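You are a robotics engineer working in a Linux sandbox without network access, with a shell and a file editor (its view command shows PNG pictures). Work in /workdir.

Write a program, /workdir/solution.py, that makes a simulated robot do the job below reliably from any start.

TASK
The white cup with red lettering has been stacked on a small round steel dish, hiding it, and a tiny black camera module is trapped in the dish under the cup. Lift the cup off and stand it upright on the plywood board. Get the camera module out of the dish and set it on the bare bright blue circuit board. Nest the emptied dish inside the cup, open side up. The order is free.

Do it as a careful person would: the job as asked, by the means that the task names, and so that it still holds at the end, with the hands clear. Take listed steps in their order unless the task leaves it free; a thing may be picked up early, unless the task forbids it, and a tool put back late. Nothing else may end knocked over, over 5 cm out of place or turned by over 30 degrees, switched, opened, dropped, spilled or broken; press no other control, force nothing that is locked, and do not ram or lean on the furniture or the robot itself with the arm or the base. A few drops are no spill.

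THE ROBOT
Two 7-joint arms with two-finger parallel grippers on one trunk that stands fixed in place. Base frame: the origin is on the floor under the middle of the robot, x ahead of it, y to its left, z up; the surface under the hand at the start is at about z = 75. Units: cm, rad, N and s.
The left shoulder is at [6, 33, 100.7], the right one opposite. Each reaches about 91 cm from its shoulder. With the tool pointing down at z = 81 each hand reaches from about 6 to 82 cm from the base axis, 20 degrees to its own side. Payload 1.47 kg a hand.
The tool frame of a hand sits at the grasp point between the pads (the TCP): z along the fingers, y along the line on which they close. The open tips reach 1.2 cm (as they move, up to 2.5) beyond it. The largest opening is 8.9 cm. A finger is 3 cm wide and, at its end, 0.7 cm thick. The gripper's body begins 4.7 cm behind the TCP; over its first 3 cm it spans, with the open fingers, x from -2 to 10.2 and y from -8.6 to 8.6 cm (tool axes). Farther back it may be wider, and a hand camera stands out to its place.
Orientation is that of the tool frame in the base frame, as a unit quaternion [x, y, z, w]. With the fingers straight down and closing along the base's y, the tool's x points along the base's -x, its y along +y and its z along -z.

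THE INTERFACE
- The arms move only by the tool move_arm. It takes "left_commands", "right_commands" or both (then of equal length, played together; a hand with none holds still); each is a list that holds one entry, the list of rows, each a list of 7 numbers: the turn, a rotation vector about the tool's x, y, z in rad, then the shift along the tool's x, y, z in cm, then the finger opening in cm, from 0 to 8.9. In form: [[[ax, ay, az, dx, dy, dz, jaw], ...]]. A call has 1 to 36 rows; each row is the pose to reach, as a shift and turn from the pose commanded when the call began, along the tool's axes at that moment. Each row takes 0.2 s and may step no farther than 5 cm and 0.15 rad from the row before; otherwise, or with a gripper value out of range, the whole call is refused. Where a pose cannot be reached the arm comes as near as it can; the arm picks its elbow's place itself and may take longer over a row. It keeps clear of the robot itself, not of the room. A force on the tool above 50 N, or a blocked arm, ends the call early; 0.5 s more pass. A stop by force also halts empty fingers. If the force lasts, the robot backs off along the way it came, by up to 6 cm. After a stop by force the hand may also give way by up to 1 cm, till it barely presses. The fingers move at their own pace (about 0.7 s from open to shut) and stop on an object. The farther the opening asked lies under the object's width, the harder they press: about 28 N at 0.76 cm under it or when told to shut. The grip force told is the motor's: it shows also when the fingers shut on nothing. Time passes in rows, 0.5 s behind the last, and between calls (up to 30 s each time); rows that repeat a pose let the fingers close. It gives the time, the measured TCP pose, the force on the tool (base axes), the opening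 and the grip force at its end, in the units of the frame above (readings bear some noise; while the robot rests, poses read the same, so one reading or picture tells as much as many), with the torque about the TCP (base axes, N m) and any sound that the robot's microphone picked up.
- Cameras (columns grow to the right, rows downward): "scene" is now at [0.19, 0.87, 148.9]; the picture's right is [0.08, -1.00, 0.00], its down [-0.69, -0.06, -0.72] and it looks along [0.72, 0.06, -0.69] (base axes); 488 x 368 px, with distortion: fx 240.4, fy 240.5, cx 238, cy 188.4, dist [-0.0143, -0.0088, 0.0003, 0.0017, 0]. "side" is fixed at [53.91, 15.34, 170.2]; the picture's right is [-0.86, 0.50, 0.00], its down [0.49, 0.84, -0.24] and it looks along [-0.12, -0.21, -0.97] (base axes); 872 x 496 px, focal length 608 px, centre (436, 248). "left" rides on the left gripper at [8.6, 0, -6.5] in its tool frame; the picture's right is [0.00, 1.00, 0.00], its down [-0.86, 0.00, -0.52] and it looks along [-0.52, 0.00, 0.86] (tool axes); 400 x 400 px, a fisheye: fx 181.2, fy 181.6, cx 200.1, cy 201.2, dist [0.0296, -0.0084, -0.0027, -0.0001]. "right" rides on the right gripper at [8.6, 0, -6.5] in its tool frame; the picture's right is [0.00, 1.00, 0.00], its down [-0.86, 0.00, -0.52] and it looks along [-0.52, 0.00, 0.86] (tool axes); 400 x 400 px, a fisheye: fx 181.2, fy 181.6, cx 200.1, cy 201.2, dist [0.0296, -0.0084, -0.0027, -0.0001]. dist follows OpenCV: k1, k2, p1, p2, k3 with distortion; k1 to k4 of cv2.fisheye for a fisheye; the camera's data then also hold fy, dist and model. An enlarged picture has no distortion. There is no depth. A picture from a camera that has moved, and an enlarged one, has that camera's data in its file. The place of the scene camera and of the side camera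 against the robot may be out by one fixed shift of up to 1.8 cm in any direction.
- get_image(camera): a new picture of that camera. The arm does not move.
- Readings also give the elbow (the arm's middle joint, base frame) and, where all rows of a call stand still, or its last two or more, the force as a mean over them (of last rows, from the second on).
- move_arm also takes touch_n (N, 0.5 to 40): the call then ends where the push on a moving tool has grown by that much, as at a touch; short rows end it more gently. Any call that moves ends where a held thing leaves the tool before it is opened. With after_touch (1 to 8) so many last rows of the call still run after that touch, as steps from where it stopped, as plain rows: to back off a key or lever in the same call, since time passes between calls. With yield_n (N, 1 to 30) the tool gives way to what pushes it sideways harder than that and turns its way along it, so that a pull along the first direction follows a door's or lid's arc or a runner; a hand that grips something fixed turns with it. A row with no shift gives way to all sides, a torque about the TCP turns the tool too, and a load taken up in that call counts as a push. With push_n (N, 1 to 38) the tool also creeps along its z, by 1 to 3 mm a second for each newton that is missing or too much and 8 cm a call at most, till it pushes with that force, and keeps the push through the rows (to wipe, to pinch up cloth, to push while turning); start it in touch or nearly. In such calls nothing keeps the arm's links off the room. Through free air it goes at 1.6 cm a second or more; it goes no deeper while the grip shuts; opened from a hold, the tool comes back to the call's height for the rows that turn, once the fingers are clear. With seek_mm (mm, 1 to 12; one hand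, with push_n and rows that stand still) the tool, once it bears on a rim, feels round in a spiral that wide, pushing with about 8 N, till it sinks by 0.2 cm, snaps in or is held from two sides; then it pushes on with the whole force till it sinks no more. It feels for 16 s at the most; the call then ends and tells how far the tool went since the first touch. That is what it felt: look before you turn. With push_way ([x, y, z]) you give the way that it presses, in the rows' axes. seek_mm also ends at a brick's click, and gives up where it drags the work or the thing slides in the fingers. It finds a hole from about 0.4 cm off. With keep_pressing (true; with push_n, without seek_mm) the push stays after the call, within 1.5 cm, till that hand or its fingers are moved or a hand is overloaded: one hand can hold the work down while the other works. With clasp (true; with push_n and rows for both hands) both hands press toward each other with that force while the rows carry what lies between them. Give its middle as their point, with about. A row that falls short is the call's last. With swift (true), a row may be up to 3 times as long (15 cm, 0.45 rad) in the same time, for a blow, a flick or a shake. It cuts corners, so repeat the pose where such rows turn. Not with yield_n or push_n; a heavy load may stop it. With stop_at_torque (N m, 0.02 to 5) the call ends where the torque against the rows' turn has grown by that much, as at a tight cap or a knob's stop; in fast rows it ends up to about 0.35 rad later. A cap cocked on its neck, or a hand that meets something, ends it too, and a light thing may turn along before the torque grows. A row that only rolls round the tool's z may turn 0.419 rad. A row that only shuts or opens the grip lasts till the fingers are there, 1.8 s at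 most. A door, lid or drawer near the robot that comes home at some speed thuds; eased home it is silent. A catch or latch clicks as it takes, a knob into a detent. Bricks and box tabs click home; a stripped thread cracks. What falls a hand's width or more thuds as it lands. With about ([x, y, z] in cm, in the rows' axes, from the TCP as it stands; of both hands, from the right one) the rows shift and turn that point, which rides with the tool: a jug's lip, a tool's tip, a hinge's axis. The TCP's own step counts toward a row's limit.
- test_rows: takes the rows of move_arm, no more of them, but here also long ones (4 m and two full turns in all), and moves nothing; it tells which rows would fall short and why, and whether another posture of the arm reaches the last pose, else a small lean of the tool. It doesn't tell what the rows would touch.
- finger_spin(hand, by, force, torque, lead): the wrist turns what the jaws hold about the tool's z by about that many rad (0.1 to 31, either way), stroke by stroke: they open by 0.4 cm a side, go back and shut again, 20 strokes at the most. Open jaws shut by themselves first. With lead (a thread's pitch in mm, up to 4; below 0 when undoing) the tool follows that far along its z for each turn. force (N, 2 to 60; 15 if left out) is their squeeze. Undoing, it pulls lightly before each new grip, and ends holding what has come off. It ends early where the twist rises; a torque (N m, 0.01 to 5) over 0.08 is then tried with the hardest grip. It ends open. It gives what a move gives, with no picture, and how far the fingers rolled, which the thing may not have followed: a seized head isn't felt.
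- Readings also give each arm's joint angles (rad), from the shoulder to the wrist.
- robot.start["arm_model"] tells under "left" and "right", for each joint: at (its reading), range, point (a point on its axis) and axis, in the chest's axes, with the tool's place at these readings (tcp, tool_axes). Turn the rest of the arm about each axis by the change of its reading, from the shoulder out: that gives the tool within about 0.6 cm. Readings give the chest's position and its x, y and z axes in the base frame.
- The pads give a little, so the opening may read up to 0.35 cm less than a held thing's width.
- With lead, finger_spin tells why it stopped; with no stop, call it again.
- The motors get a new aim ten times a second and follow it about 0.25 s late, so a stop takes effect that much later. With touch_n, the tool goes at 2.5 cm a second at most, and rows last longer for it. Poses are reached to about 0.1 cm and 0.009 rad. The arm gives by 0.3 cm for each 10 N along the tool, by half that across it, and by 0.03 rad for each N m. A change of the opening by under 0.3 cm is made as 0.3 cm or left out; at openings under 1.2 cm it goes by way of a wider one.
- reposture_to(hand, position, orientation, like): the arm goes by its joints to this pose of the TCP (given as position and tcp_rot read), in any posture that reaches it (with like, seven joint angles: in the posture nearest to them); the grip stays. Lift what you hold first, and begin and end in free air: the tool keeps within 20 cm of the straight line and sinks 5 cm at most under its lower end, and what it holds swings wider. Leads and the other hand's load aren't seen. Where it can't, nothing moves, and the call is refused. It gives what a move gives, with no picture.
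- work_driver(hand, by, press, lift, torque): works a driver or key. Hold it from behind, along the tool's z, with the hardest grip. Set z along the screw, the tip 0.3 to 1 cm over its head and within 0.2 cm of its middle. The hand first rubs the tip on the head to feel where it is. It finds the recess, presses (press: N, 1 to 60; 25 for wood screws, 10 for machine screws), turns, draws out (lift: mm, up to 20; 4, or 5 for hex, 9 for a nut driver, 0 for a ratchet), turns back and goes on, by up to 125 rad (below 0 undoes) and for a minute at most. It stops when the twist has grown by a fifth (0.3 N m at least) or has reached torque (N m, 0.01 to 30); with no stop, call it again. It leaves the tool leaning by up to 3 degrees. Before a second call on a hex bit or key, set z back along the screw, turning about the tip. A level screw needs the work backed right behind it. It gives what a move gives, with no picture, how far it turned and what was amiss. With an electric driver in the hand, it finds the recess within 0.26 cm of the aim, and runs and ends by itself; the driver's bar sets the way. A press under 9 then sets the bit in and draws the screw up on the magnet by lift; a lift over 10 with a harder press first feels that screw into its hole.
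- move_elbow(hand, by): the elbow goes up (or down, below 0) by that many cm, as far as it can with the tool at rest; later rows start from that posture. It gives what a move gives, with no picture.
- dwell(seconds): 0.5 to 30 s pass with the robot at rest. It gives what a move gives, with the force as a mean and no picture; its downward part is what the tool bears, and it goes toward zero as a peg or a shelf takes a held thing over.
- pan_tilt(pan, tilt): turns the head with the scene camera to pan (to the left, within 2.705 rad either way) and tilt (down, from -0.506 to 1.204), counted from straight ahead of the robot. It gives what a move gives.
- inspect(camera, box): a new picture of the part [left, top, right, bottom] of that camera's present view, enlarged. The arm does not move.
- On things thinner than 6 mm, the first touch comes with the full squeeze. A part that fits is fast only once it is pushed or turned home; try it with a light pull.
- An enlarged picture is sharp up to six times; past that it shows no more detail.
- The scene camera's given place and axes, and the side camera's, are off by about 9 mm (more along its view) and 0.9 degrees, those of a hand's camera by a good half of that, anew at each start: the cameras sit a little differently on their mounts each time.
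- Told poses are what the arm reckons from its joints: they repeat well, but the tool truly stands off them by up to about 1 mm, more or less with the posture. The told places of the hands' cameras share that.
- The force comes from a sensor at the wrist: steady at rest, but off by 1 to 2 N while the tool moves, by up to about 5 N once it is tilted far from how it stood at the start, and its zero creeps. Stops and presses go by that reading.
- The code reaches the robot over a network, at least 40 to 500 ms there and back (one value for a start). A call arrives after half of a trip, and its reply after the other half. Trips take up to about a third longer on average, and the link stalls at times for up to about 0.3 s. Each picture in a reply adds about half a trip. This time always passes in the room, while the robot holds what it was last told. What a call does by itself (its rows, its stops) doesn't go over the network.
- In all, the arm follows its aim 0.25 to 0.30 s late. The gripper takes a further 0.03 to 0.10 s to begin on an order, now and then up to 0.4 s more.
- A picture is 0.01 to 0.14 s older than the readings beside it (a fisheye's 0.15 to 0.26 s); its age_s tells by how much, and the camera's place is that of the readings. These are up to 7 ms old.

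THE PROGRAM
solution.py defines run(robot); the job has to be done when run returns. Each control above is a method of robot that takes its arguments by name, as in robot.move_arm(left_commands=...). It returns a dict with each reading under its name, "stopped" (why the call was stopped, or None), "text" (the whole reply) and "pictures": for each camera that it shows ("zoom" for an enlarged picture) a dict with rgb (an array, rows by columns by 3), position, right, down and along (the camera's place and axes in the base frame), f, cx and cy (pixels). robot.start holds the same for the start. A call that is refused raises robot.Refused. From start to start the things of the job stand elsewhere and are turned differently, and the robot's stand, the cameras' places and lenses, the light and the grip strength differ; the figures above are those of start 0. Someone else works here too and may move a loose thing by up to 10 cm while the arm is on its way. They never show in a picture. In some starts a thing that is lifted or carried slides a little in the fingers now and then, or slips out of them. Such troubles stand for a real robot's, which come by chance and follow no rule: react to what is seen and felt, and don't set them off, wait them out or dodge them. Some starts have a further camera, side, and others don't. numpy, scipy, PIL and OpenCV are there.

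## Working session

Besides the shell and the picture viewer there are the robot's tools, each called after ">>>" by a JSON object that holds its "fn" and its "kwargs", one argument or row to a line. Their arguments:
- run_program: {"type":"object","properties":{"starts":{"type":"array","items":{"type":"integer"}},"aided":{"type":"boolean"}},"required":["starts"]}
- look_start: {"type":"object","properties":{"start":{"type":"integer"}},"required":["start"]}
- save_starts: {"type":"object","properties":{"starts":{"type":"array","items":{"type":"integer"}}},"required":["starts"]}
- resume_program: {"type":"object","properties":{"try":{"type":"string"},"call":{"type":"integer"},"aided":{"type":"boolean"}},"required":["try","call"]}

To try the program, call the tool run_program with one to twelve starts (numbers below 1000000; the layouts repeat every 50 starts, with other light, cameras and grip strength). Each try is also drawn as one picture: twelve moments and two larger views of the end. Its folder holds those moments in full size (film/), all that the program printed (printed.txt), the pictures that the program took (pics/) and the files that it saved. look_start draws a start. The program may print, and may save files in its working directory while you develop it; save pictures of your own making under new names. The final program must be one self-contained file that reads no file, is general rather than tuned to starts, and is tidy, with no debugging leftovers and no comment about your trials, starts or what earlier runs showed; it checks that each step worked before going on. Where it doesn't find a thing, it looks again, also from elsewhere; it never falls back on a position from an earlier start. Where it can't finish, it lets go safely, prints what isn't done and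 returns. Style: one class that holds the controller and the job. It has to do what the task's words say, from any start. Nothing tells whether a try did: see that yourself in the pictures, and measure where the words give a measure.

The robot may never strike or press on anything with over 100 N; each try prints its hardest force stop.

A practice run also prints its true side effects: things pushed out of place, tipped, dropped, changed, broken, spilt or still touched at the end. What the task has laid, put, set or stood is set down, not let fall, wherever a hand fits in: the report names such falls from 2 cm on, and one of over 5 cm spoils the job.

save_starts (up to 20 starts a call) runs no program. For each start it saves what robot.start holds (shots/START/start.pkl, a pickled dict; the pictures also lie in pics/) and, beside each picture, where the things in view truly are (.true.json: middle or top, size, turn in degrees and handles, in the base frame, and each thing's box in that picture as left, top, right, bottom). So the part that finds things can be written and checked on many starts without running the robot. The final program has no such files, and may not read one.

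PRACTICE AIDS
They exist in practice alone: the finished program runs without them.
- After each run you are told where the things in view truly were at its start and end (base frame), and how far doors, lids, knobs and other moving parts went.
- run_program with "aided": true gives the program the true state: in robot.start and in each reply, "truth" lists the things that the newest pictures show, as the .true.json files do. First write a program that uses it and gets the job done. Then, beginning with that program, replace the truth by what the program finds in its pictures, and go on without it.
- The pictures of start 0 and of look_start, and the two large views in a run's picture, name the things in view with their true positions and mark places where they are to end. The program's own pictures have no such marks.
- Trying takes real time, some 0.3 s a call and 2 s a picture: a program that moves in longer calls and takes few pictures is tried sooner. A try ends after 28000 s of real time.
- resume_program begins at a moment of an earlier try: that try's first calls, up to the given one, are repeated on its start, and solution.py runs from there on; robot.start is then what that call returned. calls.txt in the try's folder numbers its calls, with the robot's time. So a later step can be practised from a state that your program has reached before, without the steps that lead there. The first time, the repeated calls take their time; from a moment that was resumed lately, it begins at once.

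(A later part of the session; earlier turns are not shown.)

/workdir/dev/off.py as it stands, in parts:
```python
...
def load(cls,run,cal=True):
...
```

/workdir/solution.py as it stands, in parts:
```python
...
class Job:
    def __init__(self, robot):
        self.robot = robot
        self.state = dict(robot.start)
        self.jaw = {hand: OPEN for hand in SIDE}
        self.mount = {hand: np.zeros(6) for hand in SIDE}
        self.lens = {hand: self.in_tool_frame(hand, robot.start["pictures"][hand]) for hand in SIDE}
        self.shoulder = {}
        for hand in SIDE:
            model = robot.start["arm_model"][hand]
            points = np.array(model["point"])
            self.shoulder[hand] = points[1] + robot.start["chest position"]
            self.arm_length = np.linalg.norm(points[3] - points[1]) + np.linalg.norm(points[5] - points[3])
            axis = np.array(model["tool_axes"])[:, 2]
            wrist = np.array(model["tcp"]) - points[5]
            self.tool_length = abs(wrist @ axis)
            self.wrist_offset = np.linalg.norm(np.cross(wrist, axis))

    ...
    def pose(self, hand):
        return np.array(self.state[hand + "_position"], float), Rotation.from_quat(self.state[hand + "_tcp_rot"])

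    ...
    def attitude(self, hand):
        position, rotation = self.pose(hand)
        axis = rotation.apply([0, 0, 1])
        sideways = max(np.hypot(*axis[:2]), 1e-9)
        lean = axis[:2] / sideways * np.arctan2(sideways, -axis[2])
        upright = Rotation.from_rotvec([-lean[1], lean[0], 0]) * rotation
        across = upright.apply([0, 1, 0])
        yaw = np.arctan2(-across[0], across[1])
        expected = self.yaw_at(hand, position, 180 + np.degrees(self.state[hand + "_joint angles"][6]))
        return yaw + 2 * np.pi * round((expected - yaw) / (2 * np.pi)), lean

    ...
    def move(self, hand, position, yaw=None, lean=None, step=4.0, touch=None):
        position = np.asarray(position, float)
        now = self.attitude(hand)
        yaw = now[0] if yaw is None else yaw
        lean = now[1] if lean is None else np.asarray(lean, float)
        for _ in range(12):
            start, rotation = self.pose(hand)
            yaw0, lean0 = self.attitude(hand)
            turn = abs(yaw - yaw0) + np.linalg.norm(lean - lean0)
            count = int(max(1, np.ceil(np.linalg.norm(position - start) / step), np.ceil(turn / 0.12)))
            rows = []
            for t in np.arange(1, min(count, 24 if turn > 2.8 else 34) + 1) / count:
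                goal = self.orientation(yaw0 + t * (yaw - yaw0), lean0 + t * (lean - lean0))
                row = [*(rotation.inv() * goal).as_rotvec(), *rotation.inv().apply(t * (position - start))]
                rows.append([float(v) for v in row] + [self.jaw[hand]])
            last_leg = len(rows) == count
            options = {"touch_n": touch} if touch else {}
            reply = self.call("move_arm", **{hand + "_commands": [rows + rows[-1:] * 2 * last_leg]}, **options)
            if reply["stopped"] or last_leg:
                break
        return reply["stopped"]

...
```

```bash
cd /workdir && cat > dev/main.py <<'E'
"""Stand the cup on the plywood, set the camera module on the blue board and nest the dish in the cup.

Everything is found with the two hand cameras. Lengths are in cm and angles in rad. A thing's pose is
[x, y, height of its top, direction]. A hand's attitude is a yaw (its camera sits opposite that heading)
and a lean (the level direction in which its fingers point, times the angle from the vertical).
"""

import cv2
import numpy as np
from scipy import ndimage
from scipy.optimize import least_squares
from scipy.spatial.transform import Rotation

TABLE = 75.0
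WORK_AREA = np.array([55.0, 5.0]), np.array([42.0, 50.0])
TRAVEL_Z = TABLE + 20.0
CARRY_Z = TABLE + 2.3
ATTEMPTS = 5

CUP, DISH, MODULE, PLYWOOD, BOARD = "cup", "dish", "camera module", "plywood", "blue board"
HEIGHT = {CUP: 10.5, DISH: 1.4, MODULE: 0.8, PLYWOOD: 0.9, BOARD: 0.3}
RADIUS = {CUP: 4.82, DISH: 3.26}
SIZE = {MODULE: (1.2, 1.2), PLYWOOD: (26.6, 10.8), BOARD: (8.4, 4.4)}
FLOOR = 0.4
DISH_FLOOR_RADIUS = 2.45

SIDE = {"left": 1, "right": -1}
UPRIGHT = np.zeros(2)
WRIST = 0.75 * np.pi
TIP = 2.5
PAD = 1.5
EMPTY = 0.25
# The undersides of the gripper in its tool frame: x from, x to, half width, z.
GRIPPER = np.array([(x, y, z)
                    for x0, x1, half, z in ((-PAD, PAD, 1.9, TIP), (-2, 2, 3.5, -0.5), (-2.5, 2.5, 7, -3),
                                            (0, 11, 3.5, -4), (-5, 5, 7, -7))
                    for x in np.linspace(x0, x1, 5) for y in np.linspace(-half, half, 7)])
# Where each hand's camera surveys from: x, y to its own side, height over the table, wrist angle.
SURVEY = ((36, 20, 36, 1.05), (52, 6, 32, 2.1), (70, 10, 30, 3.3), (50, 26, 27, 4.55))


class Job:
    def __init__(self, robot):
        self.robot = robot
        self.state = dict(robot.start)
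        self.hand = "left"
        self.jaw = {hand: 0.0 for hand in SIDE}
        self.load = None
        self.things = {}
        self.surveyed, self.looks, self.heights = [], [], None
        self.area = self.grid(*WORK_AREA, 0.3)
        self.mount = {hand: np.zeros(6) for hand in SIDE}
        self.white = {hand: np.ones(3) for hand in SIDE}
        self.nominal, self.shoulder = {}, {}
        for hand in SIDE:
            picture, model = robot.start["pictures"][hand], robot.start["arm_model"][hand]
            position, rotation = self.pose(hand)
            self.nominal[hand] = (rotation.inv().apply(picture["position"] - position),
                                  rotation.inv().apply([picture["right"], picture["down"], picture["along"]]))
            joints = np.array(model["point"])
            axis, tool = np.array(model["tool_axes"])[:, 2], model["tcp"] - joints[5]
            self.shoulder[hand] = joints[1] + robot.start["chest position"]
            self.arm_length = np.linalg.norm(joints[3] - joints[1]) + np.linalg.norm(joints[5] - joints[3])
            self.tool_length, self.wrist_offset = abs(tool @ axis), np.linalg.norm(np.cross(tool, axis))

    # Geometry

    @staticmethod
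    def heading(angle):
        return np.stack([np.cos(angle), np.sin(angle)], -1)

    @staticmethod
    def distance(a, b):
        return np.linalg.norm(np.asarray(a)[..., :2] - np.asarray(b)[..., :2], axis=-1)

    @staticmethod
    def ramp(value, low, high):
        return np.clip((value - low) / (high - low), 0, 1)

    @staticmethod
    def grid(centre, half, cell):
        steps = [np.arange(-round(h / cell), round(h / cell) + 1) * cell for h in np.broadcast_to(half, 2)]
        return np.stack(np.meshgrid(*steps, indexing="ij"), -1) + centre[:2]

    @staticmethod
    def orientation(yaw, lean=UPRIGHT):
        return (Rotation.from_rotvec([lean[1], -lean[0], 0]) * Rotation.from_rotvec([0, 0, yaw])
                * Rotation.from_quat([0, 1, 0, 0]))

    def inset(self, pose, size, xy):
        """How far points lie inside a rectangle."""
        offsets = xy[..., :2] - pose[:2]
        return np.minimum(size[0] / 2 - np.abs(offsets @ self.heading(pose[3])),
                          size[1] / 2 - np.abs(offsets @ self.heading(pose[3] + np.pi / 2)))

    # The arms

    def call(self, control, **arguments):
        reply = getattr(self.robot, control)(**arguments)
        self.state.update(reply)
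        return reply

    def pose(self, hand=None):
        hand = hand or self.hand
        return np.array(self.state[hand + "_position"], float), Rotation.from_quat(self.state[hand + "_tcp_rot"])

    def opening(self):
        return self.state[self.hand + "_opening"]

    def bearing(self, point):
        return np.arctan2(*(point[:2] - self.shoulder[self.hand][:2])[::-1])

    def yaw_at(self, point, wrist=WRIST):
        """The yaw at a point for a wrist angle from 0 to 2 pi, which is about the last joint's range."""
        return self.bearing(point) + SIDE[self.hand] * wrist

    def attitude(self):
        position, rotation = self.pose()
        axis = rotation.apply([0, 0, 1])
        sideways = max(np.hypot(*axis[:2]), 1e-9)
        lean = axis[:2] / sideways * np.arctan2(sideways, -axis[2])
        across = (Rotation.from_rotvec([-lean[1], lean[0], 0]) * rotation).apply([0, 1, 0])
        yaw = np.arctan2(-across[0], across[1])
        expected = self.yaw_at(position, np.pi + self.state[self.hand + "_joint angles"][6])
        return yaw + 2 * np.pi * round((expected - yaw) / (2 * np.pi)), lean

    def slack(self, position, lean=UPRIGHT, hand=None):
        """How far a tool position lies within the arm's reach, neither stretched nor folded."""
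        shoulder = self.shoulder[hand or self.hand]
        axis = self.orientation(0, lean).apply([0, 0, 1])
        flange = position - self.tool_length * axis - shoulder
        along = flange @ axis
        across = np.linalg.norm(flange - along * axis) - self.wrist_offset
        return min(self.arm_length - 2.2 - np.hypot(along, across), self.distance(position, shoulder) - 23)

    def send(self, rows, **options):
        rows = [[float(value) for value in row] + [self.jaw[self.hand]] for row in rows]
        stopped = self.call("move_arm", **{self.hand + "_commands": [rows]}, **options)["stopped"]
        if self.load and self.opening() < EMPTY:
            raise RuntimeError(f"the {self.load['name']} is not in the fingers")
        if stopped and not options:
            raise RuntimeError(stopped)
        return bool(stopped)

    def move(self, position, yaw=None, lean=None, step=4.0, **options):
        """Move in a straight line and settle; with touch_n, tells whether something was touched."""
        yaw = self.attitude()[0] if yaw is None else yaw
        lean = self.attitude()[1] if lean is None else lean
        for _ in range(12):
            start, rotation = self.pose()
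            yaw0, lean0 = self.attitude()
            turn = abs(yaw - yaw0) + np.linalg.norm(lean - lean0)
            count = int(max(1, np.ceil(np.linalg.norm(position - start) / step), np.ceil(turn / 0.12)))
            rows = []
            for t in np.arange(1, min(count, 24 if turn > 2.8 else 34) + 1) / count:
                goal = self.orientation(yaw0 + t * (yaw - yaw0), lean0 + t * (lean - lean0))
                rows.append([*(rotation.inv() * goal).as_rotvec(), *rotation.inv().apply(t * (position - start))])
            last = len(rows) == count
            touched = self.send(rows + rows[-1:] * 2 * last, **options)
            if touched or last:
                return touched
        raise RuntimeError("the arm does not follow")

    def settle(self, position, yaw, lean=UPRIGHT, step=4.0):
        """Move exactly to a pose in free air."""
        for _ in range(2):
            if np.linalg.norm(self.pose()[0] - position) > 0.12 or abs(self.attitude()[0] - yaw) > 0.02 \
                    or np.linalg.norm(self.attitude()[1] - lean) > 0.012:
                self.move(position, yaw, lean, step)
        if np.linalg.norm(self.pose()[0] - position) > 0.5:
            raise RuntimeError("the arm falls short")

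    def rise(self, z=TRAVEL_Z):
        position = self.pose()[0]
        if position[2] < z - 0.3:
            self.move(np.r_[position[:2], z], step=1.5 if self.load else 4.0)

    def raise_elbow(self):
        """Bring the elbow back over the line from shoulder to hand, where the first joint has room."""
        joints = list(self.state[self.hand + "_joint angles"])
        if abs(joints[2]) > 0.55:
            position, rotation = self.pose()
            wrist = SIDE[self.hand] * (self.attitude()[0] - self.bearing(position))
            joints[0], joints[2], joints[4], joints[6] = -SIDE[self.hand] * self.bearing(position), 0, 0, wrist - np.pi
            try:
                self.call("reposture_to", hand=self.hand, position=position.tolist(),
                          orientation=rotation.as_quat().tolist(), like=[float(angle) for angle in joints])
            except self.robot.Refused:
                print("The elbow stays where it is.")

    def travel(self, position, yaw, lean=UPRIGHT):
        """Go to a pose over the top of everything on the table."""
        step = 2.0 if self.load else 4.0
        above = np.r_[position[:2], max(position[2], TRAVEL_Z)]
        while self.slack(above, lean) < -1 and self.distance(above, self.shoulder[self.hand]) > 40:
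            above[:2] -= 0.5 * self.heading(self.bearing(above))
        if self.distance(self.pose()[0], position) > 0.5 or abs(self.attitude()[0] - yaw) > 0.05:
            self.rise()
            self.move(above, yaw, lean, step)
            if not self.load:
                self.raise_elbow()
        self.settle(position, yaw, lean, step)

    def lower(self, position, beyond, touch, step=0.12):
        """Feel down to a position and a little beyond; gives how far above it something was touched, or None."""
        yaw, lean = self.attitude()
        if self.pose()[0][2] > position[2] + 1.2:
            self.move(position + [0, 0, 0.8], yaw, lean, 0.5, touch_n=max(touch, 2))
        for _ in range(4):
            before = self.pose()[0][2]
            if not self.move(position - [0, 0, beyond], yaw, lean, step, touch_n=touch):
                return None
            z = self.pose()[0][2]
            if z < position[2] + 0.35 or before - z < 0.15:
                break
        return z - position[2]

    def set_jaw(self, opening):
        self.jaw[self.hand] = float(opening)
        self.send([np.zeros(6)] * 2)

    def park(self):
        position = np.array([34.0, SIDE[self.hand] * 42, TABLE + 37])
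        if self.distance(self.pose()[0], position) > 2:
            self.travel(position, self.yaw_at(position))

    def take(self, hand):
        if hand != self.hand:
            self.park()
            self.hand = hand

    def take_hand_for(self, *names):
        """Work with the hand that reaches these things best, keeping the present one if it does well."""
        def margin(hand):
            worst = min(self.slack(np.r_[self.things[name][:2], TRAVEL_Z], hand=hand) for name in names)
            return min(worst, 4) + 0.5 * (hand == self.hand)
        self.take(max(SIDE, key=margin))

    # The cameras

    def view(self, picture):
        position, rotation = self.pose()
        rgb = picture["rgb"].astype(np.float32)
        brightness = rgb.max(-1)
        return dict(picture, rgb=rgb, level=np.percentile(brightness[brightness > min(20, brightness.mean())], 60),
                    hand=self.hand, tcp=position, rotation=rotation, opening=self.opening())

    def look(self):
        view = self.view(self.call("get_image", camera=self.hand)["pictures"][self.hand])
        self.looks = self.looks[-7:] + [view]
        return view

    def zoom(self, pose, radius):
        """An enlarged view of a circle around a thing."""
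        whole = self.view(self.robot.start["pictures"][self.hand])
        ring = np.c_[pose[:2] + radius * self.heading(np.arange(16) * np.pi / 8), np.full(16, pose[2])]
        pixels = np.stack(self.project(whole, ring)[:2], -1)
        half = np.clip(np.ptp(pixels, axis=0).max() / 2, 34, 120)
        middle = np.clip((pixels.min(0) + pixels.max(0)) / 2, half, np.array(whole["rgb"].shape[1::-1]) - half)
        box = [int(edge) for edge in (*(middle - half), *(middle + half))]
        return self.view(self.call("inspect", camera=self.hand, box=box)["pictures"]["zoom"])

    def hover(self, point):
        """Bring the camera straight above a point, or as near to that as the arm reaches."""
        for wrist, tilt in ((WRIST, 0), (np.pi, 0), (1.0, 0), (np.pi, 0.25), (np.pi, 0.5)):
            yaw = self.yaw_at(point, wrist)
            lean = -tilt * self.heading(yaw)
            position = np.r_[point[:2] - self.orientation(yaw, lean).apply(self.nominal[self.hand][0])[:2], TRAVEL_Z]
            if self.slack(position, lean) >= 0:
                break
        else:
            position[:2] = self.shoulder[self.hand][:2] + self.heading(self.bearing(point)) * 80
            while self.slack(position, lean) < 0:
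                position[:2] -= self.heading(self.bearing(point))
        if np.linalg.norm(self.pose()[0] - position) > 1.5 or abs(self.attitude()[0] - yaw) > 0.1:
            self.travel(position, yaw, lean)

    def camera(self, view, mount=None):
        """Place and axes (rows: right, down, along) of the camera that took a view."""
        mount = self.mount[view["hand"]] if mount is None else mount
        place, axes = self.nominal[view["hand"]]
        return (view["tcp"] + view["rotation"].apply(place + mount[:3]),
                (view["rotation"] * Rotation.from_rotvec(mount[3:])).apply(axes))

    def project(self, view, points):
        """Column, row and angle off the camera's axis of points in a view."""
        place, axes = self.camera(view)
        x, y, z = np.moveaxis((points - place) @ axes.T, -1, 0)
        radius = np.hypot(x, y) + 1e-9
        angle = np.arctan2(radius, z)
        if view.get("model") == "fisheye":
            scale = angle * np.polyval([*view["dist"][::-1], 1], angle ** 2) / radius
        else:
            scale = 1 / np.maximum(z, 1e-3)
        return view["f"] * scale * x + view["cx"], view.get("fy", view["f"]) * scale * y + view["cy"], angle

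    def hidden(self, view, points):
        """Which points the gripper hides from its own camera."""
        to_tool = view["rotation"].as_matrix()
        place = (self.camera(view)[0] - view["tcp"]) @ to_tool
        ray = (points - view["tcp"]) @ to_tool - place
        reach = (PAD - place[0]) / np.minimum(ray[..., 0], -1e-6)
        y, z = np.abs(place[1] + reach * ray[..., 1]), place[2] + reach * ray[..., 2]
        return (z < TIP + 0.3) & (y < view["opening"] / 2 + 1.2 + 1.4 * np.maximum(0, 1 - z))

    def colours(self, view, xy, z, blur=0.7):
        """Balanced logarithmic colours of points on a level plane, and which of them are in sight."""
        points = np.dstack([xy, np.full(xy.shape[:2], z)])
        u, v, angle = self.project(view, points)
        height, width = view["rgb"].shape[:2]
        seen = (u > 1) & (v > 1) & (u < width - 2) & (v < height - 2) & (angle < 1.1) & ~self.hidden(view, points)
        rgb = cv2.remap(view["rgb"], u.astype(np.float32), v.astype(np.float32), cv2.INTER_LINEAR)
        rgb = cv2.GaussianBlur(rgb, (0, 0), blur) / self.white[view["hand"]] / view["level"]
        return np.log(rgb + 0.03).astype(np.float32), seen

    def balance(self, views):
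        """Take the camera's colour cast from the white body of the gripper."""
        body = np.concatenate([view["rgb"][362:385, 150:250].reshape(-1, 3) for view in views])
        body = body[body.max(1) <= max(250, np.percentile(body.max(1), 10))]
        self.white[self.hand] = np.median(body / body.mean(1, keepdims=True), 0)

    def match_table(self, views, window):
        """Pairs of sight lines, in their cameras' axes, that meet the same spot of the table's pattern."""
        cell = 0.15
        xy = self.grid(WORK_AREA[0], (32, 42), cell)
        plans, matches = [], []
        for view in views:
            colours, seen = self.colours(view, xy, TABLE, 1.0)
            place = self.camera(view)[0]
            seen &= self.distance(xy, place) < 1.1 * (place[2] - TABLE)
            grey = colours.mean(-1)
            grey = np.clip(128 + 180 * (grey - cv2.GaussianBlur(grey, (0, 0), 8)), 0, 255).astype(np.uint8)
            plans.append((view, grey, cv2.erode(seen.astype(np.uint8), np.ones((21, 21)))))
        for i, (view_a, a, seen_a) in enumerate(plans):
            for view_b, b, seen_b in plans[:i]:
                corners = cv2.goodFeaturesToTrack(a, 150, 0.02, 12, mask=seen_a & seen_b, blockSize=9)
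                if corners is None:
                    continue
                options = {"winSize": (window, window), "maxLevel": 1}
                there = cv2.calcOpticalFlowPyrLK(a, b, corners, None, **options)[0]
                back, found, error = cv2.calcOpticalFlowPyrLK(b, a, there, None, **options)
                good = (np.linalg.norm(back - corners, axis=-1) < 0.5) & (found > 0) & (error < 20)
                pair = []
                for view, pixels in ((view_a, corners[good]), (view_b, there[good])):
                    place, axes = self.camera(view)
                    points = np.c_[xy[0, 0] + cell * pixels[:, ::-1], np.full(len(pixels), TABLE)]
                    pair.append((view, (points - place) @ axes.T))
                matches.append(pair)
        return matches

    def calibrate(self, views):
        """Find how the camera really sits on the hand, so that its views of the table agree."""
        def misfit(mount, matches):
            gaps = [mount / [15, 15, 15, 0.3, 0.3, 0.3]]
            for pair in matches:
                hits = []
                for view, rays in pair:
                    place, axes = self.camera(view, mount)
                    rays = rays @ axes
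                    hits.append(place[:2] + rays[:, :2] * (TABLE - place[2]) / rays[:, 2:])
                gaps.append((hits[0] - hits[1]).ravel())
            return np.concatenate(gaps)

        self.mount[self.hand] = np.zeros(6)
        for window in (41, 21):
            matches = self.match_table(views, window)
            for scale in (0.3, 0.04):
                fit = least_squares(misfit, self.mount[self.hand], args=(matches,), loss="cauchy", f_scale=scale,
                                    x_scale=[1, 1, 1, 0.02, 0.02, 0.02])
                self.mount[self.hand] = fit.x
        if len(fit.fun) < 150 or np.median(np.abs(fit.fun)) > 0.15:
            raise RuntimeError(f"the views of the {self.hand} camera do not agree")

    # What the things look like

    def grey(self, colours):
        return self.ramp(np.ptp(colours, axis=-1), 0.26, 0.12)

    def black(self, colours):
        return self.ramp(colours.max(-1), -0.1, -0.35) * self.ramp(np.ptp(colours, axis=-1), 0.22, 0.1)

    def blue(self, colours):
        red, green, blue = np.moveaxis(colours, -1, 0)
        return self.ramp(green - red, 0.3, 0.6) * self.ramp(np.abs(blue - green - 0.33), 0.3, 0.15)

    def cool(self, colours):
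        return self.ramp(colours[..., 0] - colours[..., 2], 0.25, 0.08)

    def wood(self, colours):
        red, green, blue = np.moveaxis(colours, -1, 0)
        match = np.exp(-((red - green - 0.41) / 0.13) ** 2 - ((green - blue - 0.31) / 0.11) ** 2)
        return (2 * match - 1) * (1 - self.grey(colours))

    @staticmethod
    def paleness(colours):
        return colours.min(-1) - 1.5 * np.ptp(colours, axis=-1)

    def evidence(self, views, xy, z, measure):
        """A colour measure on a level plane, averaged over views with most weight on the steepest."""
        total, count = 0, 0.01
        for view in views:
            colours, seen = self.colours(view, xy, z)
            place = self.camera(view)[0]
            weight = seen / (1 + (self.distance(xy, place) / (place[2] - z)) ** 2) ** 3
            total, count = total + weight * measure(colours), count + weight
        return (total / count).astype(np.float32)

    def fit_rectangle(self, evidence, xy, z, size, border):
        """Score and pose of the rectangle with the most evidence inside it and the least around it."""
        cell = xy[1, 0, 0] - xy[0, 0, 0]
        offsets = self.grid(np.zeros(2), np.hypot(*size) / 2 + 1.5 * border, cell)
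        fits = []
        for angle in np.radians(np.arange(0, 90 if size[0] == size[1] else 180, 3)):
            inset = self.inset(np.array([0, 0, 0, angle]), size, offsets)
            inner = self.ramp(inset, -cell / 2, cell / 2)
            outer = self.ramp(inset + border, -cell / 2, cell / 2) - inner
            score = cv2.filter2D(np.float32(evidence), -1, np.float32(inner / inner.sum() - outer / outer.sum()),
                                 borderType=cv2.BORDER_CONSTANT)
            best = np.unravel_index(score.argmax(), score.shape)
            fits.append((score[best], np.r_[xy[best], z, angle]))
        return max(fits, key=lambda fit: fit[0])

    def ring_votes(self, view, xy, z, radius):
        """For each middle, the share of a circle's edge that is grey inside and less pale outside."""
        def shifted(plan, offset):
            return cv2.warpAffine(np.float32(plan), np.c_[np.eye(2), offset[::-1] / cell], plan.shape[::-1],
                                  flags=cv2.INTER_LINEAR | cv2.WARP_INVERSE_MAP)

        cell = xy[1, 0, 0] - xy[0, 0, 0]
        colours, seen = self.colours(view, xy, z)
        pale, grey, gap = self.paleness(colours), self.grey(colours), max(cell, 0.2)
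        votes, count = 0, 0
        for way in self.heading(np.arange(36) * np.pi / 18):
            inside, outside = way * (radius - gap), way * (radius + gap)
            visible = shifted(seen, inside) * shifted(seen, outside)
            edge = self.ramp(shifted(pale, inside) - shifted(pale, outside), 0.1, 0.4)
            votes, count = votes + visible * edge * shifted(grey, inside), count + visible
        return votes / np.maximum(count, 24)

    def fit_circle(self, view, pose, radius):
        """Refine a pale circle seen from above: the share of its edge found, and its pose at the height its size implies."""
        def misfit(circle, points):
            return self.distance(points, circle) - circle[2]

        ways = self.heading(np.arange(90) * np.pi / 45)
        circle = np.r_[pose[:2], radius]
        for spread in (0.5, 0.25):
            radii = circle[2] + np.linspace(-spread, spread, 41)
            colours, seen = self.colours(view, circle[:2] + ways[:, None] * radii[:, None], pose[2], 0.8)
            fall = -np.gradient(self.paleness(colours), axis=1) * self.grey(np.roll(colours, round(2.5 / spread), 1))
            points = circle[:2] + ways * radii[(fall * seen)[:, 2:-2].argmax(1) + 2, None]
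            fit = least_squares(misfit, circle, args=(points,), loss="cauchy", f_scale=0.05)
            circle = fit.x
        place = self.camera(view)[0]
        return np.mean(np.abs(fit.fun) < 0.1), np.r_[place + (np.r_[circle[:2], pose[2]] - place) * radius / circle[2], 0]

    def spot_circle(self, views, xy, radius, heights):
        fits = []
        for z in heights:
            votes = np.sort([self.ring_votes(view, xy, z, radius) for view in views], 0)[-3:].mean(0)
            best = np.unravel_index(votes.argmax(), votes.shape)
            fits.append((votes[best], np.r_[xy[best], z, 0]))
        return max(fits, key=lambda fit: fit[0])

    def spot_board(self, views, xy):
        """The board is blue with grey parts; its direction points to the less blue end."""
        z, cell = TABLE + HEIGHT[BOARD], xy[1, 0, 0] - xy[0, 0, 0]
        blue = self.evidence(views, xy, z, self.blue)
        near = ndimage.distance_transform_edt(cv2.GaussianBlur(blue, (0, 0), 0.3 / cell) < 0.4) * cell < 3
        score, pose = self.fit_rectangle((blue + near * self.evidence(views, xy, z, self.cool)) / 2, xy, z, SIZE[BOARD], 0.8)
        if np.sum(blue * (self.inset(pose, SIZE[BOARD], xy) > 0) * ((xy - pose[:2]) @ self.heading(pose[3]))) > 0:
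            pose[3] += np.pi
        return score, pose

    def spot_module(self, views, xy):
        """The module is a black block that is neither the dish's wall nor something that lay there from the start."""
        def blocks(evidence):
            closed = cv2.morphologyEx(evidence, cv2.MORPH_CLOSE, disc(0.2))
            return cv2.morphologyEx(closed, cv2.MORPH_OPEN, disc(0.7))

        def disc(width):
            return cv2.getStructuringElement(cv2.MORPH_ELLIPSE, (round(width / (xy[1, 0, 0] - xy[0, 0, 0])) | 1,) * 2)

        z, from_dish = TABLE + FLOOR + 0.7, self.distance(xy, self.things[DISH])
        now = self.evidence(views, xy, z, self.black) * (np.abs(from_dish - 2.9) > 0.5)
        before = self.evidence(self.surveyed, xy, TABLE + 0.2, self.black) * (from_dish > RADIUS[DISH])
        return self.fit_rectangle(blocks(now) * (1 - blocks(before)), xy, z, SIZE[MODULE], 0.3)

    def spot(self, name, views, centre, half):
        """Score and pose of the best match for a thing within a square around a centre."""
        half = half + (RADIUS[name] if name in RADIUS else SIZE[name][0] / 2) + 1
        xy = self.grid(centre, half, min(0.3, np.max(half) / 120))
        if name in RADIUS:
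            feet = (0, 0.7, HEIGHT[DISH]) if name == CUP else (-1.2, 0, HEIGHT[PLYWOOD])
            return self.spot_circle(views, xy, RADIUS[name], TABLE + HEIGHT[name] + np.array(feet))
        if name == PLYWOOD:
            z = TABLE + HEIGHT[PLYWOOD]
            return self.fit_rectangle(self.evidence(views, xy, z, self.wood), xy, z, SIZE[PLYWOOD], 1.5)
        return self.spot_board(views, xy) if name == BOARD else self.spot_module(views, xy)

    # Finding the things

    def survey(self):
        """Look the table over with each hand, calibrate its camera and spot the things in plain view."""
        self.surveyed = []
        self.hand = "right"
        for hand in SIDE:
            self.take(hand)
            views = []
            for x, y, height, wrist in SURVEY:
                place = np.array([x, SIDE[hand] * y, TABLE + height])
                yaw = self.yaw_at(place, wrist)
                self.travel(place - self.orientation(yaw).apply(self.nominal[hand][0]), yaw)
                views.append(self.look())
            self.balance(views)
            self.calibrate(views)
            self.surveyed += views
        self.looks = []
        for name in (CUP, PLYWOOD, BOARD):
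            self.things[name] = self.spot(name, self.surveyed, *WORK_AREA)[1]

    def sight(self, name, place):
        """Look for a thing from above a place; gives its pose or None."""
        self.hover(place)
        view, half = (self.zoom(place, 8), 5) if name == MODULE else (self.look(), 13)
        score, pose = self.spot(name, [view], place, half)
        return pose if score > 0.4 else None

    def measure(self, name, pose):
        """Confirm a sighted thing from straight above it; gives its exact pose or None."""
        if self.distance(self.camera(self.looks[-1])[0], pose) > 2.5:
            self.hover(pose)
        if name in RADIUS:
            share, pose = self.fit_circle(self.zoom(pose, RADIUS[name] + 1.5), pose, RADIUS[name])
            return pose if share > 0.6 and abs(pose[2] - HEIGHT[name] - TABLE) < 2.5 else None
        view = self.look() if name == PLYWOOD else self.zoom(pose, SIZE[name][0] / 2 + 2)
        score, pose = self.spot(name, [view], pose, 1.5)
        return pose if score > 0.45 else None

    def locate(self, name):
        """Find a thing where it was last known, else around there, else anywhere on the table."""
        if name == MODULE and self.module_in_dish():
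            self.locate(DISH)
            self.things[MODULE][:2] = self.things[DISH][:2]
        last = self.things[name]
        places = [last] + [last + np.r_[9 * way, 0, 0] for way in self.heading(np.arange(5) * 0.4 * np.pi)]
        if name != MODULE and not self.load:
            places += [np.array([x, y, last[2], 0]) for x, ys in ((34, (-18, 5, 28)), (54, (28, 5, -18)), (74, (-18, 5))) for y in ys]
        for place in places:
            pose = self.sight(name, place)
            pose = None if pose is None else self.measure(name, pose)
            if pose is not None:
                self.things[name] = pose
                return pose
        raise LookupError(f"the {name} is nowhere to be seen")

    def still_there(self, name):
        """A glance from wherever the hand is: has the thing stayed where it was measured?"""
        if name == MODULE:
            return not self.module_in_dish() or self.still_there(DISH)
        known = self.things[name]
        score, pose = self.spot(name, [self.look()], known, 6)
        turned = abs(np.sin(pose[3] - known[3]))
        return score > 0.25 and turned < 0.12 and self.distance(pose, known) < (1.2 if name == PLYWOOD else 0.8)

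    def approaches(self, name):
        """Yield a thing's pose for one approach after another, until it is seen not to have moved meanwhile."""
        for _ in range(ATTEMPTS):
            known = self.things[name].copy()
            yield known
            if self.still_there(name):
                return
            if self.distance(self.locate(name), known) < 0.3:
                yield self.things[name]
                return
        raise RuntimeError(f"the {name} keeps moving")

    # Keeping clear of the other things

    def map_heights(self):
        """Bound how high things stand: space is free along each sight line to a low surface that two views agree on."""
        def blur(plan):
            return cv2.GaussianBlur(plan, (0, 0), 2.2)

        xy, views = self.area, self.surveyed + self.looks
        places = [self.camera(view)[0] for view in views]
        low = [self.evidence([view], xy, TABLE + HEIGHT[PLYWOOD], self.wood) > 0.3 for view in views]
        low = [ndimage.binary_opening(plan, iterations=3) for plan in low]
        for z in TABLE + np.array([0, 0.4, 0.8, 1.3]):
            plans = []
            for view in views:
                colours, seen = self.colours(view, xy, z, 1.0)
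                detail = colours - blur(colours)
                plans.append((detail, blur(np.einsum("ijk,ijk->ij", detail, detail)), seen))
            for i, (a, power_a, seen_a) in enumerate(plans):
                for j, (b, power_b, seen_b) in enumerate(plans[:i]):
                    if 10 < self.distance(places[i], places[j]) < 45:
                        likeness = 2 * blur(np.einsum("ijk,ijk->ij", a, b)) / (power_a + power_b + 3e-4)
                        alike = cv2.morphologyEx(np.uint8(seen_a & seen_b & (likeness > 0.8)), cv2.MORPH_OPEN, np.ones((4, 4))) > 0
                        low[i] |= alike
                        low[j] |= alike
        heights = np.full(xy.shape[:2], 13, np.uint8)
        for height in range(12, 0, -1):
            for place, free in zip(places, low):
                behind = place[:2] + (xy - place[:2]) * (place[2] - TABLE - 0.5) / (place[2] - TABLE - height)
                heights[self.lookup(free, behind)] = height
        heights[(heights <= 2) | (self.distance(xy, self.things[CUP]) < 10) | (self.distance(xy, self.things[DISH]) < 5)] = 0
        heights = cv2.morphologyEx(heights, cv2.MORPH_OPEN, cv2.getStructuringElement(cv2.MORPH_ELLIPSE, (5, 5)))
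        self.heights = TABLE + cv2.dilate(heights, cv2.getStructuringElement(cv2.MORPH_ELLIPSE, (11, 11)))

    def lookup(self, plan, xy):
        cells = (xy[..., :2] - self.area[0, 0]) / (self.area[1, 1] - self.area[0, 0])
        return ndimage.map_coordinates(plan, np.moveaxis(cells, -1, 0), order=0)

    def height_at(self, points):
        heights = np.maximum(self.lookup(self.heights, points), TABLE)
        for name in (PLYWOOD, BOARD):
            heights[self.inset(self.things[name], SIZE[name], points) > -0.7] = self.things[name][2]
        if not self.load or self.load["name"] != CUP:
            heights[self.distance(points, self.things[CUP]) < RADIUS[CUP] + 1] = self.things[CUP][2]
        return heights

    def easiest(self, options, wrist=WRIST):
        """Of some (position, yaw, lean), the one that is in reach, clear of everything and least awkward."""
        def cost(option):
            position, yaw, lean = option
            points = position + self.orientation(yaw, lean).apply(GRIPPER)
            slack = min(self.slack(position, lean), self.slack(position + [0, 0, 4], lean))
            twist = SIDE[self.hand] * (yaw - self.bearing(position))
            return (np.maximum(self.height_at(points) - points[:, 2], 0).sum() + 20 * max(0, -slack) + 3 * np.linalg.norm(lean)
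                    + 0.1 * abs(twist - wrist) + 200 * max(0, abs(twist - np.pi) - 2.45))
        return min(options, key=cost)

    def yaws_at(self, point):
        return self.yaw_at(point, np.arange(3, 22) * np.pi / 12)

    def carry(self, position, yaw, lean=UPRIGHT):
        """Carry the load to above a position, as low as the things on the way allow."""
        start, (yaw0, lean0) = self.pose()[0], self.attitude()
        shape, z = np.r_[GRIPPER, self.load["underside"]], position[2]
        for t in np.linspace(0, 1, 30):
            points = self.orientation(yaw0 + t * (yaw - yaw0), lean0 + t * (lean - lean0)).apply(shape)
            points[:, :2] += start[:2] + t * (position[:2] - start[:2])
            z = max(z, np.max(np.maximum(self.height_at(points) + 0.6, CARRY_Z) - points[:, 2]))
        if start[2] > z + 4:
            return self.travel(np.r_[position[:2], z], yaw, lean)
        if start[2] < z - 0.2:
            self.move(np.r_[start[:2], z], step=0.6)
        self.settle(np.r_[position[:2], z], yaw, lean, step=1.6)

    # Handling

    def grip(self, name, widths, underside):
        """Shut the fingers on a thing, whose underside is given in the base frame, and check its width."""
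        position, rotation = self.pose()
        opening = self.jaw[self.hand]
        self.set_jaw(0)
        if not widths[0] < self.opening() < widths[1]:
            self.set_jaw(opening)
            raise RuntimeError(f"the fingers missed the {name}")
        self.load = {"name": name, "from": (position, *self.attitude()), "jaw": opening,
                     "middle": rotation.inv().apply(self.things[name][:3] - position),
                     "underside": rotation.inv().apply(underside - position)}

    def release(self, opening):
        """Open the fingers and note where the load is left."""
        position, rotation = self.pose()
        self.things[self.load["name"]][:2] = (position + rotation.apply(self.load["middle"]))[:2]
        self.load = None
        self.set_jaw(opening)

    def let_go(self):
        """Get clear after a mishap; what is still in the fingers is set back where it was taken."""
        if self.load and self.opening() > EMPTY:
            try:
                position, yaw, lean = self.load["from"]
                self.travel(position + [0, 0, 4], yaw, lean)
                self.lower(position, 0.5, 2)
            except RuntimeError as trouble:
                print(f"While setting it back, {trouble}.")
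        if self.load:
            self.release(self.load["jaw"] if self.opening() > EMPTY else 0)
        self.rise()

    def disc(self, middle, radius, z):
        xy = np.concatenate([middle[:2] + r * self.heading(np.arange(16) * np.pi / 8) for r in (radius / 2, radius)])
        return np.c_[xy, np.full(len(xy), z)]

    def outward(self, yaw):
        """The level direction from the pinched wall of the cup or dish to its middle."""
        return -SIDE[self.hand] * self.heading(yaw + np.pi / 2)

    def wall_grasps(self, middle, radius, z):
        return [(np.r_[middle[:2] - radius * self.outward(yaw), z], yaw, UPRIGHT) for yaw in self.yaws_at(middle)]

    # The cup

    def cup_on_plywood(self):
        cup, plywood = self.things[CUP], self.things[PLYWOOD]
        return self.inset(plywood, SIZE[PLYWOOD], cup) > 4 and abs(cup[2] - HEIGHT[CUP] - plywood[2]) < 0.6

    def check_cup(self):
        if self.inset(self.things[PLYWOOD], SIZE[PLYWOOD], self.things[CUP]) < 0:
            return False
        self.take_hand_for(CUP)
        self.locate(PLYWOOD)
        self.locate(CUP)
        return self.cup_on_plywood()

    def cup_place(self, plywood):
        """A place on the plywood's middle line that is in reach and leaves room at the dish and the board."""
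        def merit(shift):
            place = plywood[:2] + shift * self.heading(plywood[3])
            room = min(self.distance(place, self.things[DISH]), self.distance(place, self.things[BOARD]), 20)
            return room + 3 * min(self.slack(np.r_[place, TRAVEL_Z]), 3) - 0.2 * abs(shift)
        return plywood[:2] + max(np.linspace(-5, 5, 9), key=merit) * self.heading(plywood[3])

    def stand_cup(self):
        self.take_hand_for(CUP, PLYWOOD)
        self.jaw[self.hand] = 3.5
        self.locate(PLYWOOD)
        self.locate(CUP)
        for cup in self.approaches(CUP):
            if DISH not in self.things or self.distance(cup, self.things[DISH]) < 11 and cup[2] > TABLE + HEIGHT[CUP] + 1.1:
                self.things[DISH] = np.r_[cup[:2], TABLE + HEIGHT[DISH], 0]
                self.things[MODULE] = self.things[DISH].copy()
            self.map_heights()
            yaw = self.yaw_at(cup, WRIST if self.slack(cup[:3] - np.r_[4.5 * self.outward(self.yaw_at(cup)), 0]) > 0 else np.pi)
            grasp = np.r_[cup[:2] - 4.5 * self.outward(yaw), cup[2] - 0.8]
            self.travel(grasp + [0, 0, 4.8], yaw)
        if (self.lower(grasp, 0, 3, step=0.4) or 0) > 0.5:
            raise RuntimeError("a finger met the cup's rim")
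        self.grip(CUP, (0.35, 1.0), self.disc(cup, 4.5, cup[2] - HEIGHT[CUP] - 0.7))
        self.rise(grasp[2] + 1.4)
        for plywood in self.approaches(PLYWOOD):
            z = grasp[2] + plywood[2] + HEIGHT[CUP] - cup[2]
            position, yaw, _ = self.easiest(self.wall_grasps(self.cup_place(plywood), 4.25, z))
            self.carry(position, yaw)
        if self.lower(position, 0.8, 2.5, step=0.2) is None:
            raise RuntimeError("the cup met no support")
        self.release(2.5)
        self.rise()

    # The camera module

    def module_in_dish(self):
        return self.distance(self.things[MODULE], self.things[DISH]) < RADIUS[DISH]

    def module_place(self, board):
        """The clear lane between the parts near the board's middle."""
        return np.r_[board[:2] + 0.45 * self.heading(board[3]), board[2:]]

    def check_module(self):
        if MODULE not in self.things or self.inset(self.things[BOARD], SIZE[BOARD], self.things[MODULE]) < -1:
            return False
        self.take_hand_for(BOARD)
        place = self.module_place(self.locate(BOARD))
        bare = self.evidence([self.zoom(place, 4)], self.grid(place, 0.9, 0.05), place[2] + 0.6, self.blue)
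        if ndimage.uniform_filter(bare, 15)[7:-7, 7:-7].min() < 0.15:
            self.things[MODULE] = place
            return True
        return self.inset(self.things[BOARD], SIZE[BOARD], self.locate(MODULE)) > 0.7

    def fingertip_pose(self, point, support, yaw, tilt, held):
        """The tool pose, tilted to its camera's side, with a point of its frame over a place and the fingertips on a support."""
        lean = -tilt * self.heading(yaw)
        xy = point[:2] - self.orientation(yaw, lean).apply(held)[:2]
        return np.r_[xy, support + TIP * np.cos(tilt) + PAD * np.sin(tilt)], yaw, lean

    def module_setting(self, board, held=None, tilts=np.arange(0, 0.66, 0.05)):
        place = self.module_place(board)
        return self.easiest([self.fingertip_pose(place, board[2], yaw, tilt, self.pad_point(tilt) if held is None else held)
                             for tilt in tilts for yaw in self.yaws_at(place)], np.pi)

    @staticmethod
    def pad_point(tilt, shift=0.0):
        """Where the pads take the module; a tilted tool takes it near their lower corner."""
        return np.array([np.clip(shift - 3.2 * tilt, -1.1, 0.9), 0, TIP - 0.4])

    def module_grasp(self, module, support, tilt):
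        """A grasp square to the module's sides that keeps the fingers on the dish's floor."""
        inward = self.things[DISH][:2] - module[:2] if self.module_in_dish() else np.zeros(2)
        yaws = module[3] + np.pi / 2 * np.arange(-8, 8)
        yaws = [yaw for yaw in yaws if abs(yaw - self.yaw_at(module, np.pi)) < np.pi]
        if np.linalg.norm(inward) > 0.5:
            yaws = [yaw for yaw in yaws if abs(inward @ self.heading(yaw)) >= abs(inward @ self.heading(yaw + np.pi / 2))]
        return self.easiest([self.fingertip_pose(module, support, yaw, tilt, self.pad_point(tilt, inward @ self.heading(yaw)))
                             for yaw in yaws], np.pi)

    def set_module(self):
        if MODULE not in self.things or self.distance(self.things[CUP], self.things[MODULE]) < RADIUS[CUP]:
            raise LookupError("the cup still covers the camera module")
        self.take_hand_for(MODULE, BOARD)
        self.jaw[self.hand] = 2.2
        self.locate(BOARD)
        self.locate(MODULE)
        self.map_heights()
        tilt = np.linalg.norm(self.module_setting(self.things[BOARD])[2])
        for module in self.approaches(MODULE):
            support = TABLE + FLOOR if self.module_in_dish() else min(self.height_at(module[None])[0], TABLE + 1)
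            grasp, yaw, lean = self.module_grasp(module, support, tilt)
            self.travel(grasp + [0, 0, 2.2], yaw, lean)
        height = self.lower(grasp, 0.6, 2) or 0
        if height > 0.55 and self.module_in_dish():
            raise RuntimeError("the fingers did not get down beside the camera module")
        self.move(self.pose()[0] + [0, 0, 0.1])
        self.grip(MODULE, (0.55, 1.8), self.disc(module, 0.9, support - 0.1))
        self.rise(self.pose()[0][2] + 1.8)
        for board in self.approaches(BOARD):
            position, yaw, lean = self.module_setting(board, self.load["middle"], np.arange(tilt, 0.66, 0.05))
            self.carry(position + [0, 0, 2], yaw, lean)
        if self.lower(position, 0.7, 2) is None:
            raise RuntimeError("the camera module met no support")
        self.release(2.2)
        self.move(self.pose()[0] + [0, 0, 2.5], step=0.8)
        self.rise()

    # The dish

    def check_dish(self):
        """Seen from above, the floor of the nested dish is a bright disc just over the cup's floor."""
        if DISH not in self.things or self.distance(self.things[DISH], self.things[CUP]) > RADIUS[CUP] + 2:
            return False
        self.take_hand_for(CUP)
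        cup = self.locate(CUP)
        view, z = self.zoom(cup, 3.5), cup[2] - HEIGHT[CUP] + 2 * FLOOR
        score, pose = self.spot_circle([view], self.grid(cup, 4.2, 0.07), DISH_FLOOR_RADIUS, [z])
        share, pose = self.fit_circle(view, pose, DISH_FLOOR_RADIUS)
        return score > 0.5 and share > 0.7 and abs(pose[2] - z) < 1

    def nest_dish(self):
        if DISH not in self.things or self.module_in_dish():
            raise LookupError("the dish is not empty")
        self.take_hand_for(DISH, CUP)
        self.jaw[self.hand] = 2.2
        self.locate(CUP)
        self.locate(DISH)
        self.map_heights()
        for dish in self.approaches(DISH):
            grasp, yaw, _ = self.easiest(self.wall_grasps(dish, 2.7, dish[2] - HEIGHT[DISH] + FLOOR + TIP))
            self.travel(grasp + [0, 0, 2.2], yaw)
        height = self.lower(grasp, 0.5, 2) or 0
        if height > 0.7:
            raise RuntimeError("the fingers did not get down over the dish's wall")
        self.move(self.pose()[0] + [0, 0, 0.05])
        self.grip(DISH, (0.4, 1.4), self.disc(dish, RADIUS[DISH], dish[2] - 4))
        cup = self.things[CUP]
        way = self.distance(grasp, cup)
        if way > 20:
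            beside = cup[:2] + (grasp[:2] - cup[:2]) * 17 / way
            self.carry(np.r_[beside, grasp[2]], self.yaw_at(beside))
        else:
            self.move(grasp + [0, 0, 4], step=0.6)
        self.rise()
        self.locate(CUP)
        for cup in self.approaches(CUP):
            # The pinched dish hangs aslant; this pose lets it deepest into the cup with the fingers free to open.
            position, yaw, _ = min(self.wall_grasps(cup, 1.3, cup[2] - 3.3), key=lambda pose: abs(pose[1] - self.yaw_at(cup)))
            outward = self.outward(yaw)
            self.settle(np.r_[position[:2], TRAVEL_Z - 1], yaw, -0.09 * outward, step=2)
        height = self.lower(position + [0, 0, 0.2], 1.0, 1.2, step=0.08)
        if height is None or height > 2.5:
            raise RuntimeError("the dish did not go into the cup")
        inside = self.pose()[0]
        self.move(inside + np.r_[0.1 * outward, 0.2])
        self.release(1.4)
        if self.opening() < 1.2:
            self.move(inside + np.r_[0.4 * outward, 0.8], step=0.2)
            self.set_jaw(1.4)
        self.move(inside + np.r_[0.4 * outward, 2.5], step=0.5)
        self.rise()

    # The job

    def attempt(self, action, check):
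        """Repeat an action until its check holds; tells whether it does."""
        for left in range(ATTEMPTS, -1, -1):
            try:
                if check():
                    return True
                if left:
                    action()
            except (RuntimeError, LookupError, self.robot.Refused) as trouble:
                print(f"Trouble: {trouble}.")
                self.let_go()
                if isinstance(trouble, LookupError):
                    break
        return False

    def run(self):
        steps = {"the cup standing on the plywood": (self.stand_cup, self.check_cup),
                 "the camera module on the blue board": (self.set_module, self.check_module),
                 "the dish nested in the cup": (self.nest_dish, self.check_dish)}
        undone = list(steps)
        try:
            if self.attempt(self.survey, lambda: bool(self.things)):
                # The second round confirms that everything still holds, and mends what does not.
                for _ in range(2):
                    undone = [goal for goal, step in steps.items() if not self.attempt(*step)]
            self.park()
        except (RuntimeError, self.robot.Refused) as trouble:
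            print(f"Stopped: {trouble}.")
        print("Not done: " + "; ".join(undone) + "." if undone else "Done.")


def run(robot):
    Job(robot).run()
E
cat > dev/dbg.py <<'E'


import pickle, time, traceback, sys
np.set_printoptions(precision=2, suppress=True, linewidth=200)
class Dev(Job):
    def __init__(s, robot):
        s.truth = {}; s.log = []; s.n = 0
        super().__init__(robot); s.note(robot.start)
    def note(s, r):
        for x in r.get('truth') or []:
            o = s.truth.get(x['name'])
            if o and np.linalg.norm(np.subtract(o['centre'], x['centre'])) > 0.6: print('      truth', x['name'], o['centre'], '->', x['centre'], x.get('tilt'), x.get('yaw'))
            s.truth[x['name']] = x
    def where(s):
        return '/'.join(f.name for f in traceback.extract_stack()[:-2] if f.filename.endswith('solution.py') and f.name not in ('run', 'attempt', 'send', 'move', 'call', 'where'))
    def call(s, control, **a):
        r = super().call(control, **a); s.note(r); s.n += 1; h = s.hand
        if control in ('move_arm', 'reposture_to'):
            q = r[h + '_joint angles']; st = r['stopped'] or ''
            print(f"{s.n} t={r['time_s']} {s.where()} {h[0]} {r[h+'_position']} q={q[0]:.1f},{q[2]:.1f},{q[6]:.1f} F={r[h+'_ft_force']} op={r[h+'_opening']} {'TOUCH' if 'as much as was asked' in st else st[:90]}")
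        return r
    def view(s, picture):
        v = super().view(picture)
        if picture is not s.robot.start['pictures'].get(s.hand):
            s.log.append(dict(tag=s.where(), n=s.n, hand=s.hand, pic=picture, pose=(s.state[s.hand + '_position'], s.state[s.hand + '_tcp_rot']), opening=s.opening(), truth=dict(s.truth), things={k: x.copy() for k, x in s.things.items()}))
        return v
    def spot(s, name, views, centre, half):
        r = super().spot(name, views, centre, half); print(f'   SPOT {s.where()} {name} {r[0]:.2f} {r[1]} #{len(s.log)-1}'); return r
    def fit_circle(s, *a):
        r = super().fit_circle(*a); print(f'   CIRCLE {s.where()} {r[0]:.2f} {r[1]} #{len(s.log)-1}'); return r
    def calibrate(s, views):
        super().calibrate(views); print('   MOUNT', s.mount[s.hand])
    def map_heights(s):
        t = time.process_time(); super().map_heights(); s.maps = getattr(s, 'maps', []) + [np.uint8(s.heights)]; print('   MAP %.1f s' % (time.process_time() - t))
def run(robot):
    s = Dev(robot)
    try: s.run()
    except Exception: print(traceback.format_exc())
    pickle.dump(dict(nominal=s.nominal, mount=s.mount, white=s.white, log=s.log, maps=getattr(s, 'maps', [])), open('log.pkl', 'wb'))
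    print(' ' * 1500)
E
cat dev/main.py dev/dbg.py > solution.py && python -c "import solution"
```

```text
(no output)
```

>>> {"fn": "run_program", "kwargs": {
  "starts": [154]
}}

```text
start 154: the program ran to its end; ended at 203 s after 125 calls; force stops 0; side effects: none; picture: runs/015_start154/film.png
truly, at the start (base frame, cm): white tool cup middle [51.8, -12.0, 81.7], turned 90.0 degrees; plywood work board middle [41.5, 26.4, 75.4], turned 96.0 degrees; blue main board middle [67.4, -10.1, 75.1], turned 171.0 degrees; steel tweezers middle [39.7, -39.0, 75.4], turned 90.0 degrees; tweezers leg middle [40.3, -40.0, 75.4], turned to -0.0 degrees (shut 0.0, open 5.0)
truly, at the end (base frame, cm): white tool cup middle [41.5, 26.4, 81.2], turned 125.0 degrees; plywood work board middle [41.5, 26.4, 75.4], turned 96.0 degrees; blue main board middle [67.4, -10.1, 75.1], turned 171.0 degrees; steel parts dish middle [41.0, 26.4, 77.0], turned 126.0 degrees; steel tweezers middle [39.7, -39.0, 75.4], turned 90.0 degrees; tweezers leg middle [40.3, -40.0, 75.4], turned to -0.0 degrees (shut 0.0, open 5.0)
truly, parts that move: tweezers leg turns from 0 (shut) to 5 (open) degrees: -0 at the start, -0 to -0 on the way, -0 at the end
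=0.0,-0.2,-0.6 F=[-0.4, 0.0, -0.5] op=1.4 
115 t=192.7 check_module/locate/sight/hover/travel r [63.85, -18.03, 95.0] q=0.4,-0.2,-0.9 F=[0.1, 0.0, 0.1] op=2.21 
   SPOT check_module/locate/sight blue board 0.55 [ 67.45 -10.13  75.3    4.56] #44
   SPOT check_module/locate/measure blue board 0.63 [ 67.45 -10.24  75.3    4.56] #45
119 t=197.0 check_dish/take_hand_for/take/park/travel r [34.05, -42.11, 111.98] q=0.2,-0.3,-0.6 F=[0.3, 0.0, 0.1] op=2.21 
120 t=198.3 check_dish/take_hand_for/take/park/travel/settle r [34.06, -41.99, 111.98] q=0.2,-0.3,-0.6 F=[0.3, 0.1, 0.1] op=2.21 
121 t=200.3 check_dish/locate/sight/hover/travel l [36.41, 33.61, 95.01] q=0.2,-0.2,-0.9 F=[-0.2, 0.1, -0.5] op=1.4 
   SPOT check_dish/locate/sight cup 1.00 [41.35 26.36 86.2   0.  ] #47
   CIRCLE check_dish/locate/measure 1.00 [41.36 26.35 86.47  0.  ] #48
   CIRCLE check_dish 1.00 [40.83 26.45 77.67  0.  ] #49
125 t=203.3 park/travel l [34.03, 42.04, 111.98] q=0.0,-0.2,-0.6 F=[-0.3, -0.1, -0.5] op=1.4 
Done.
```

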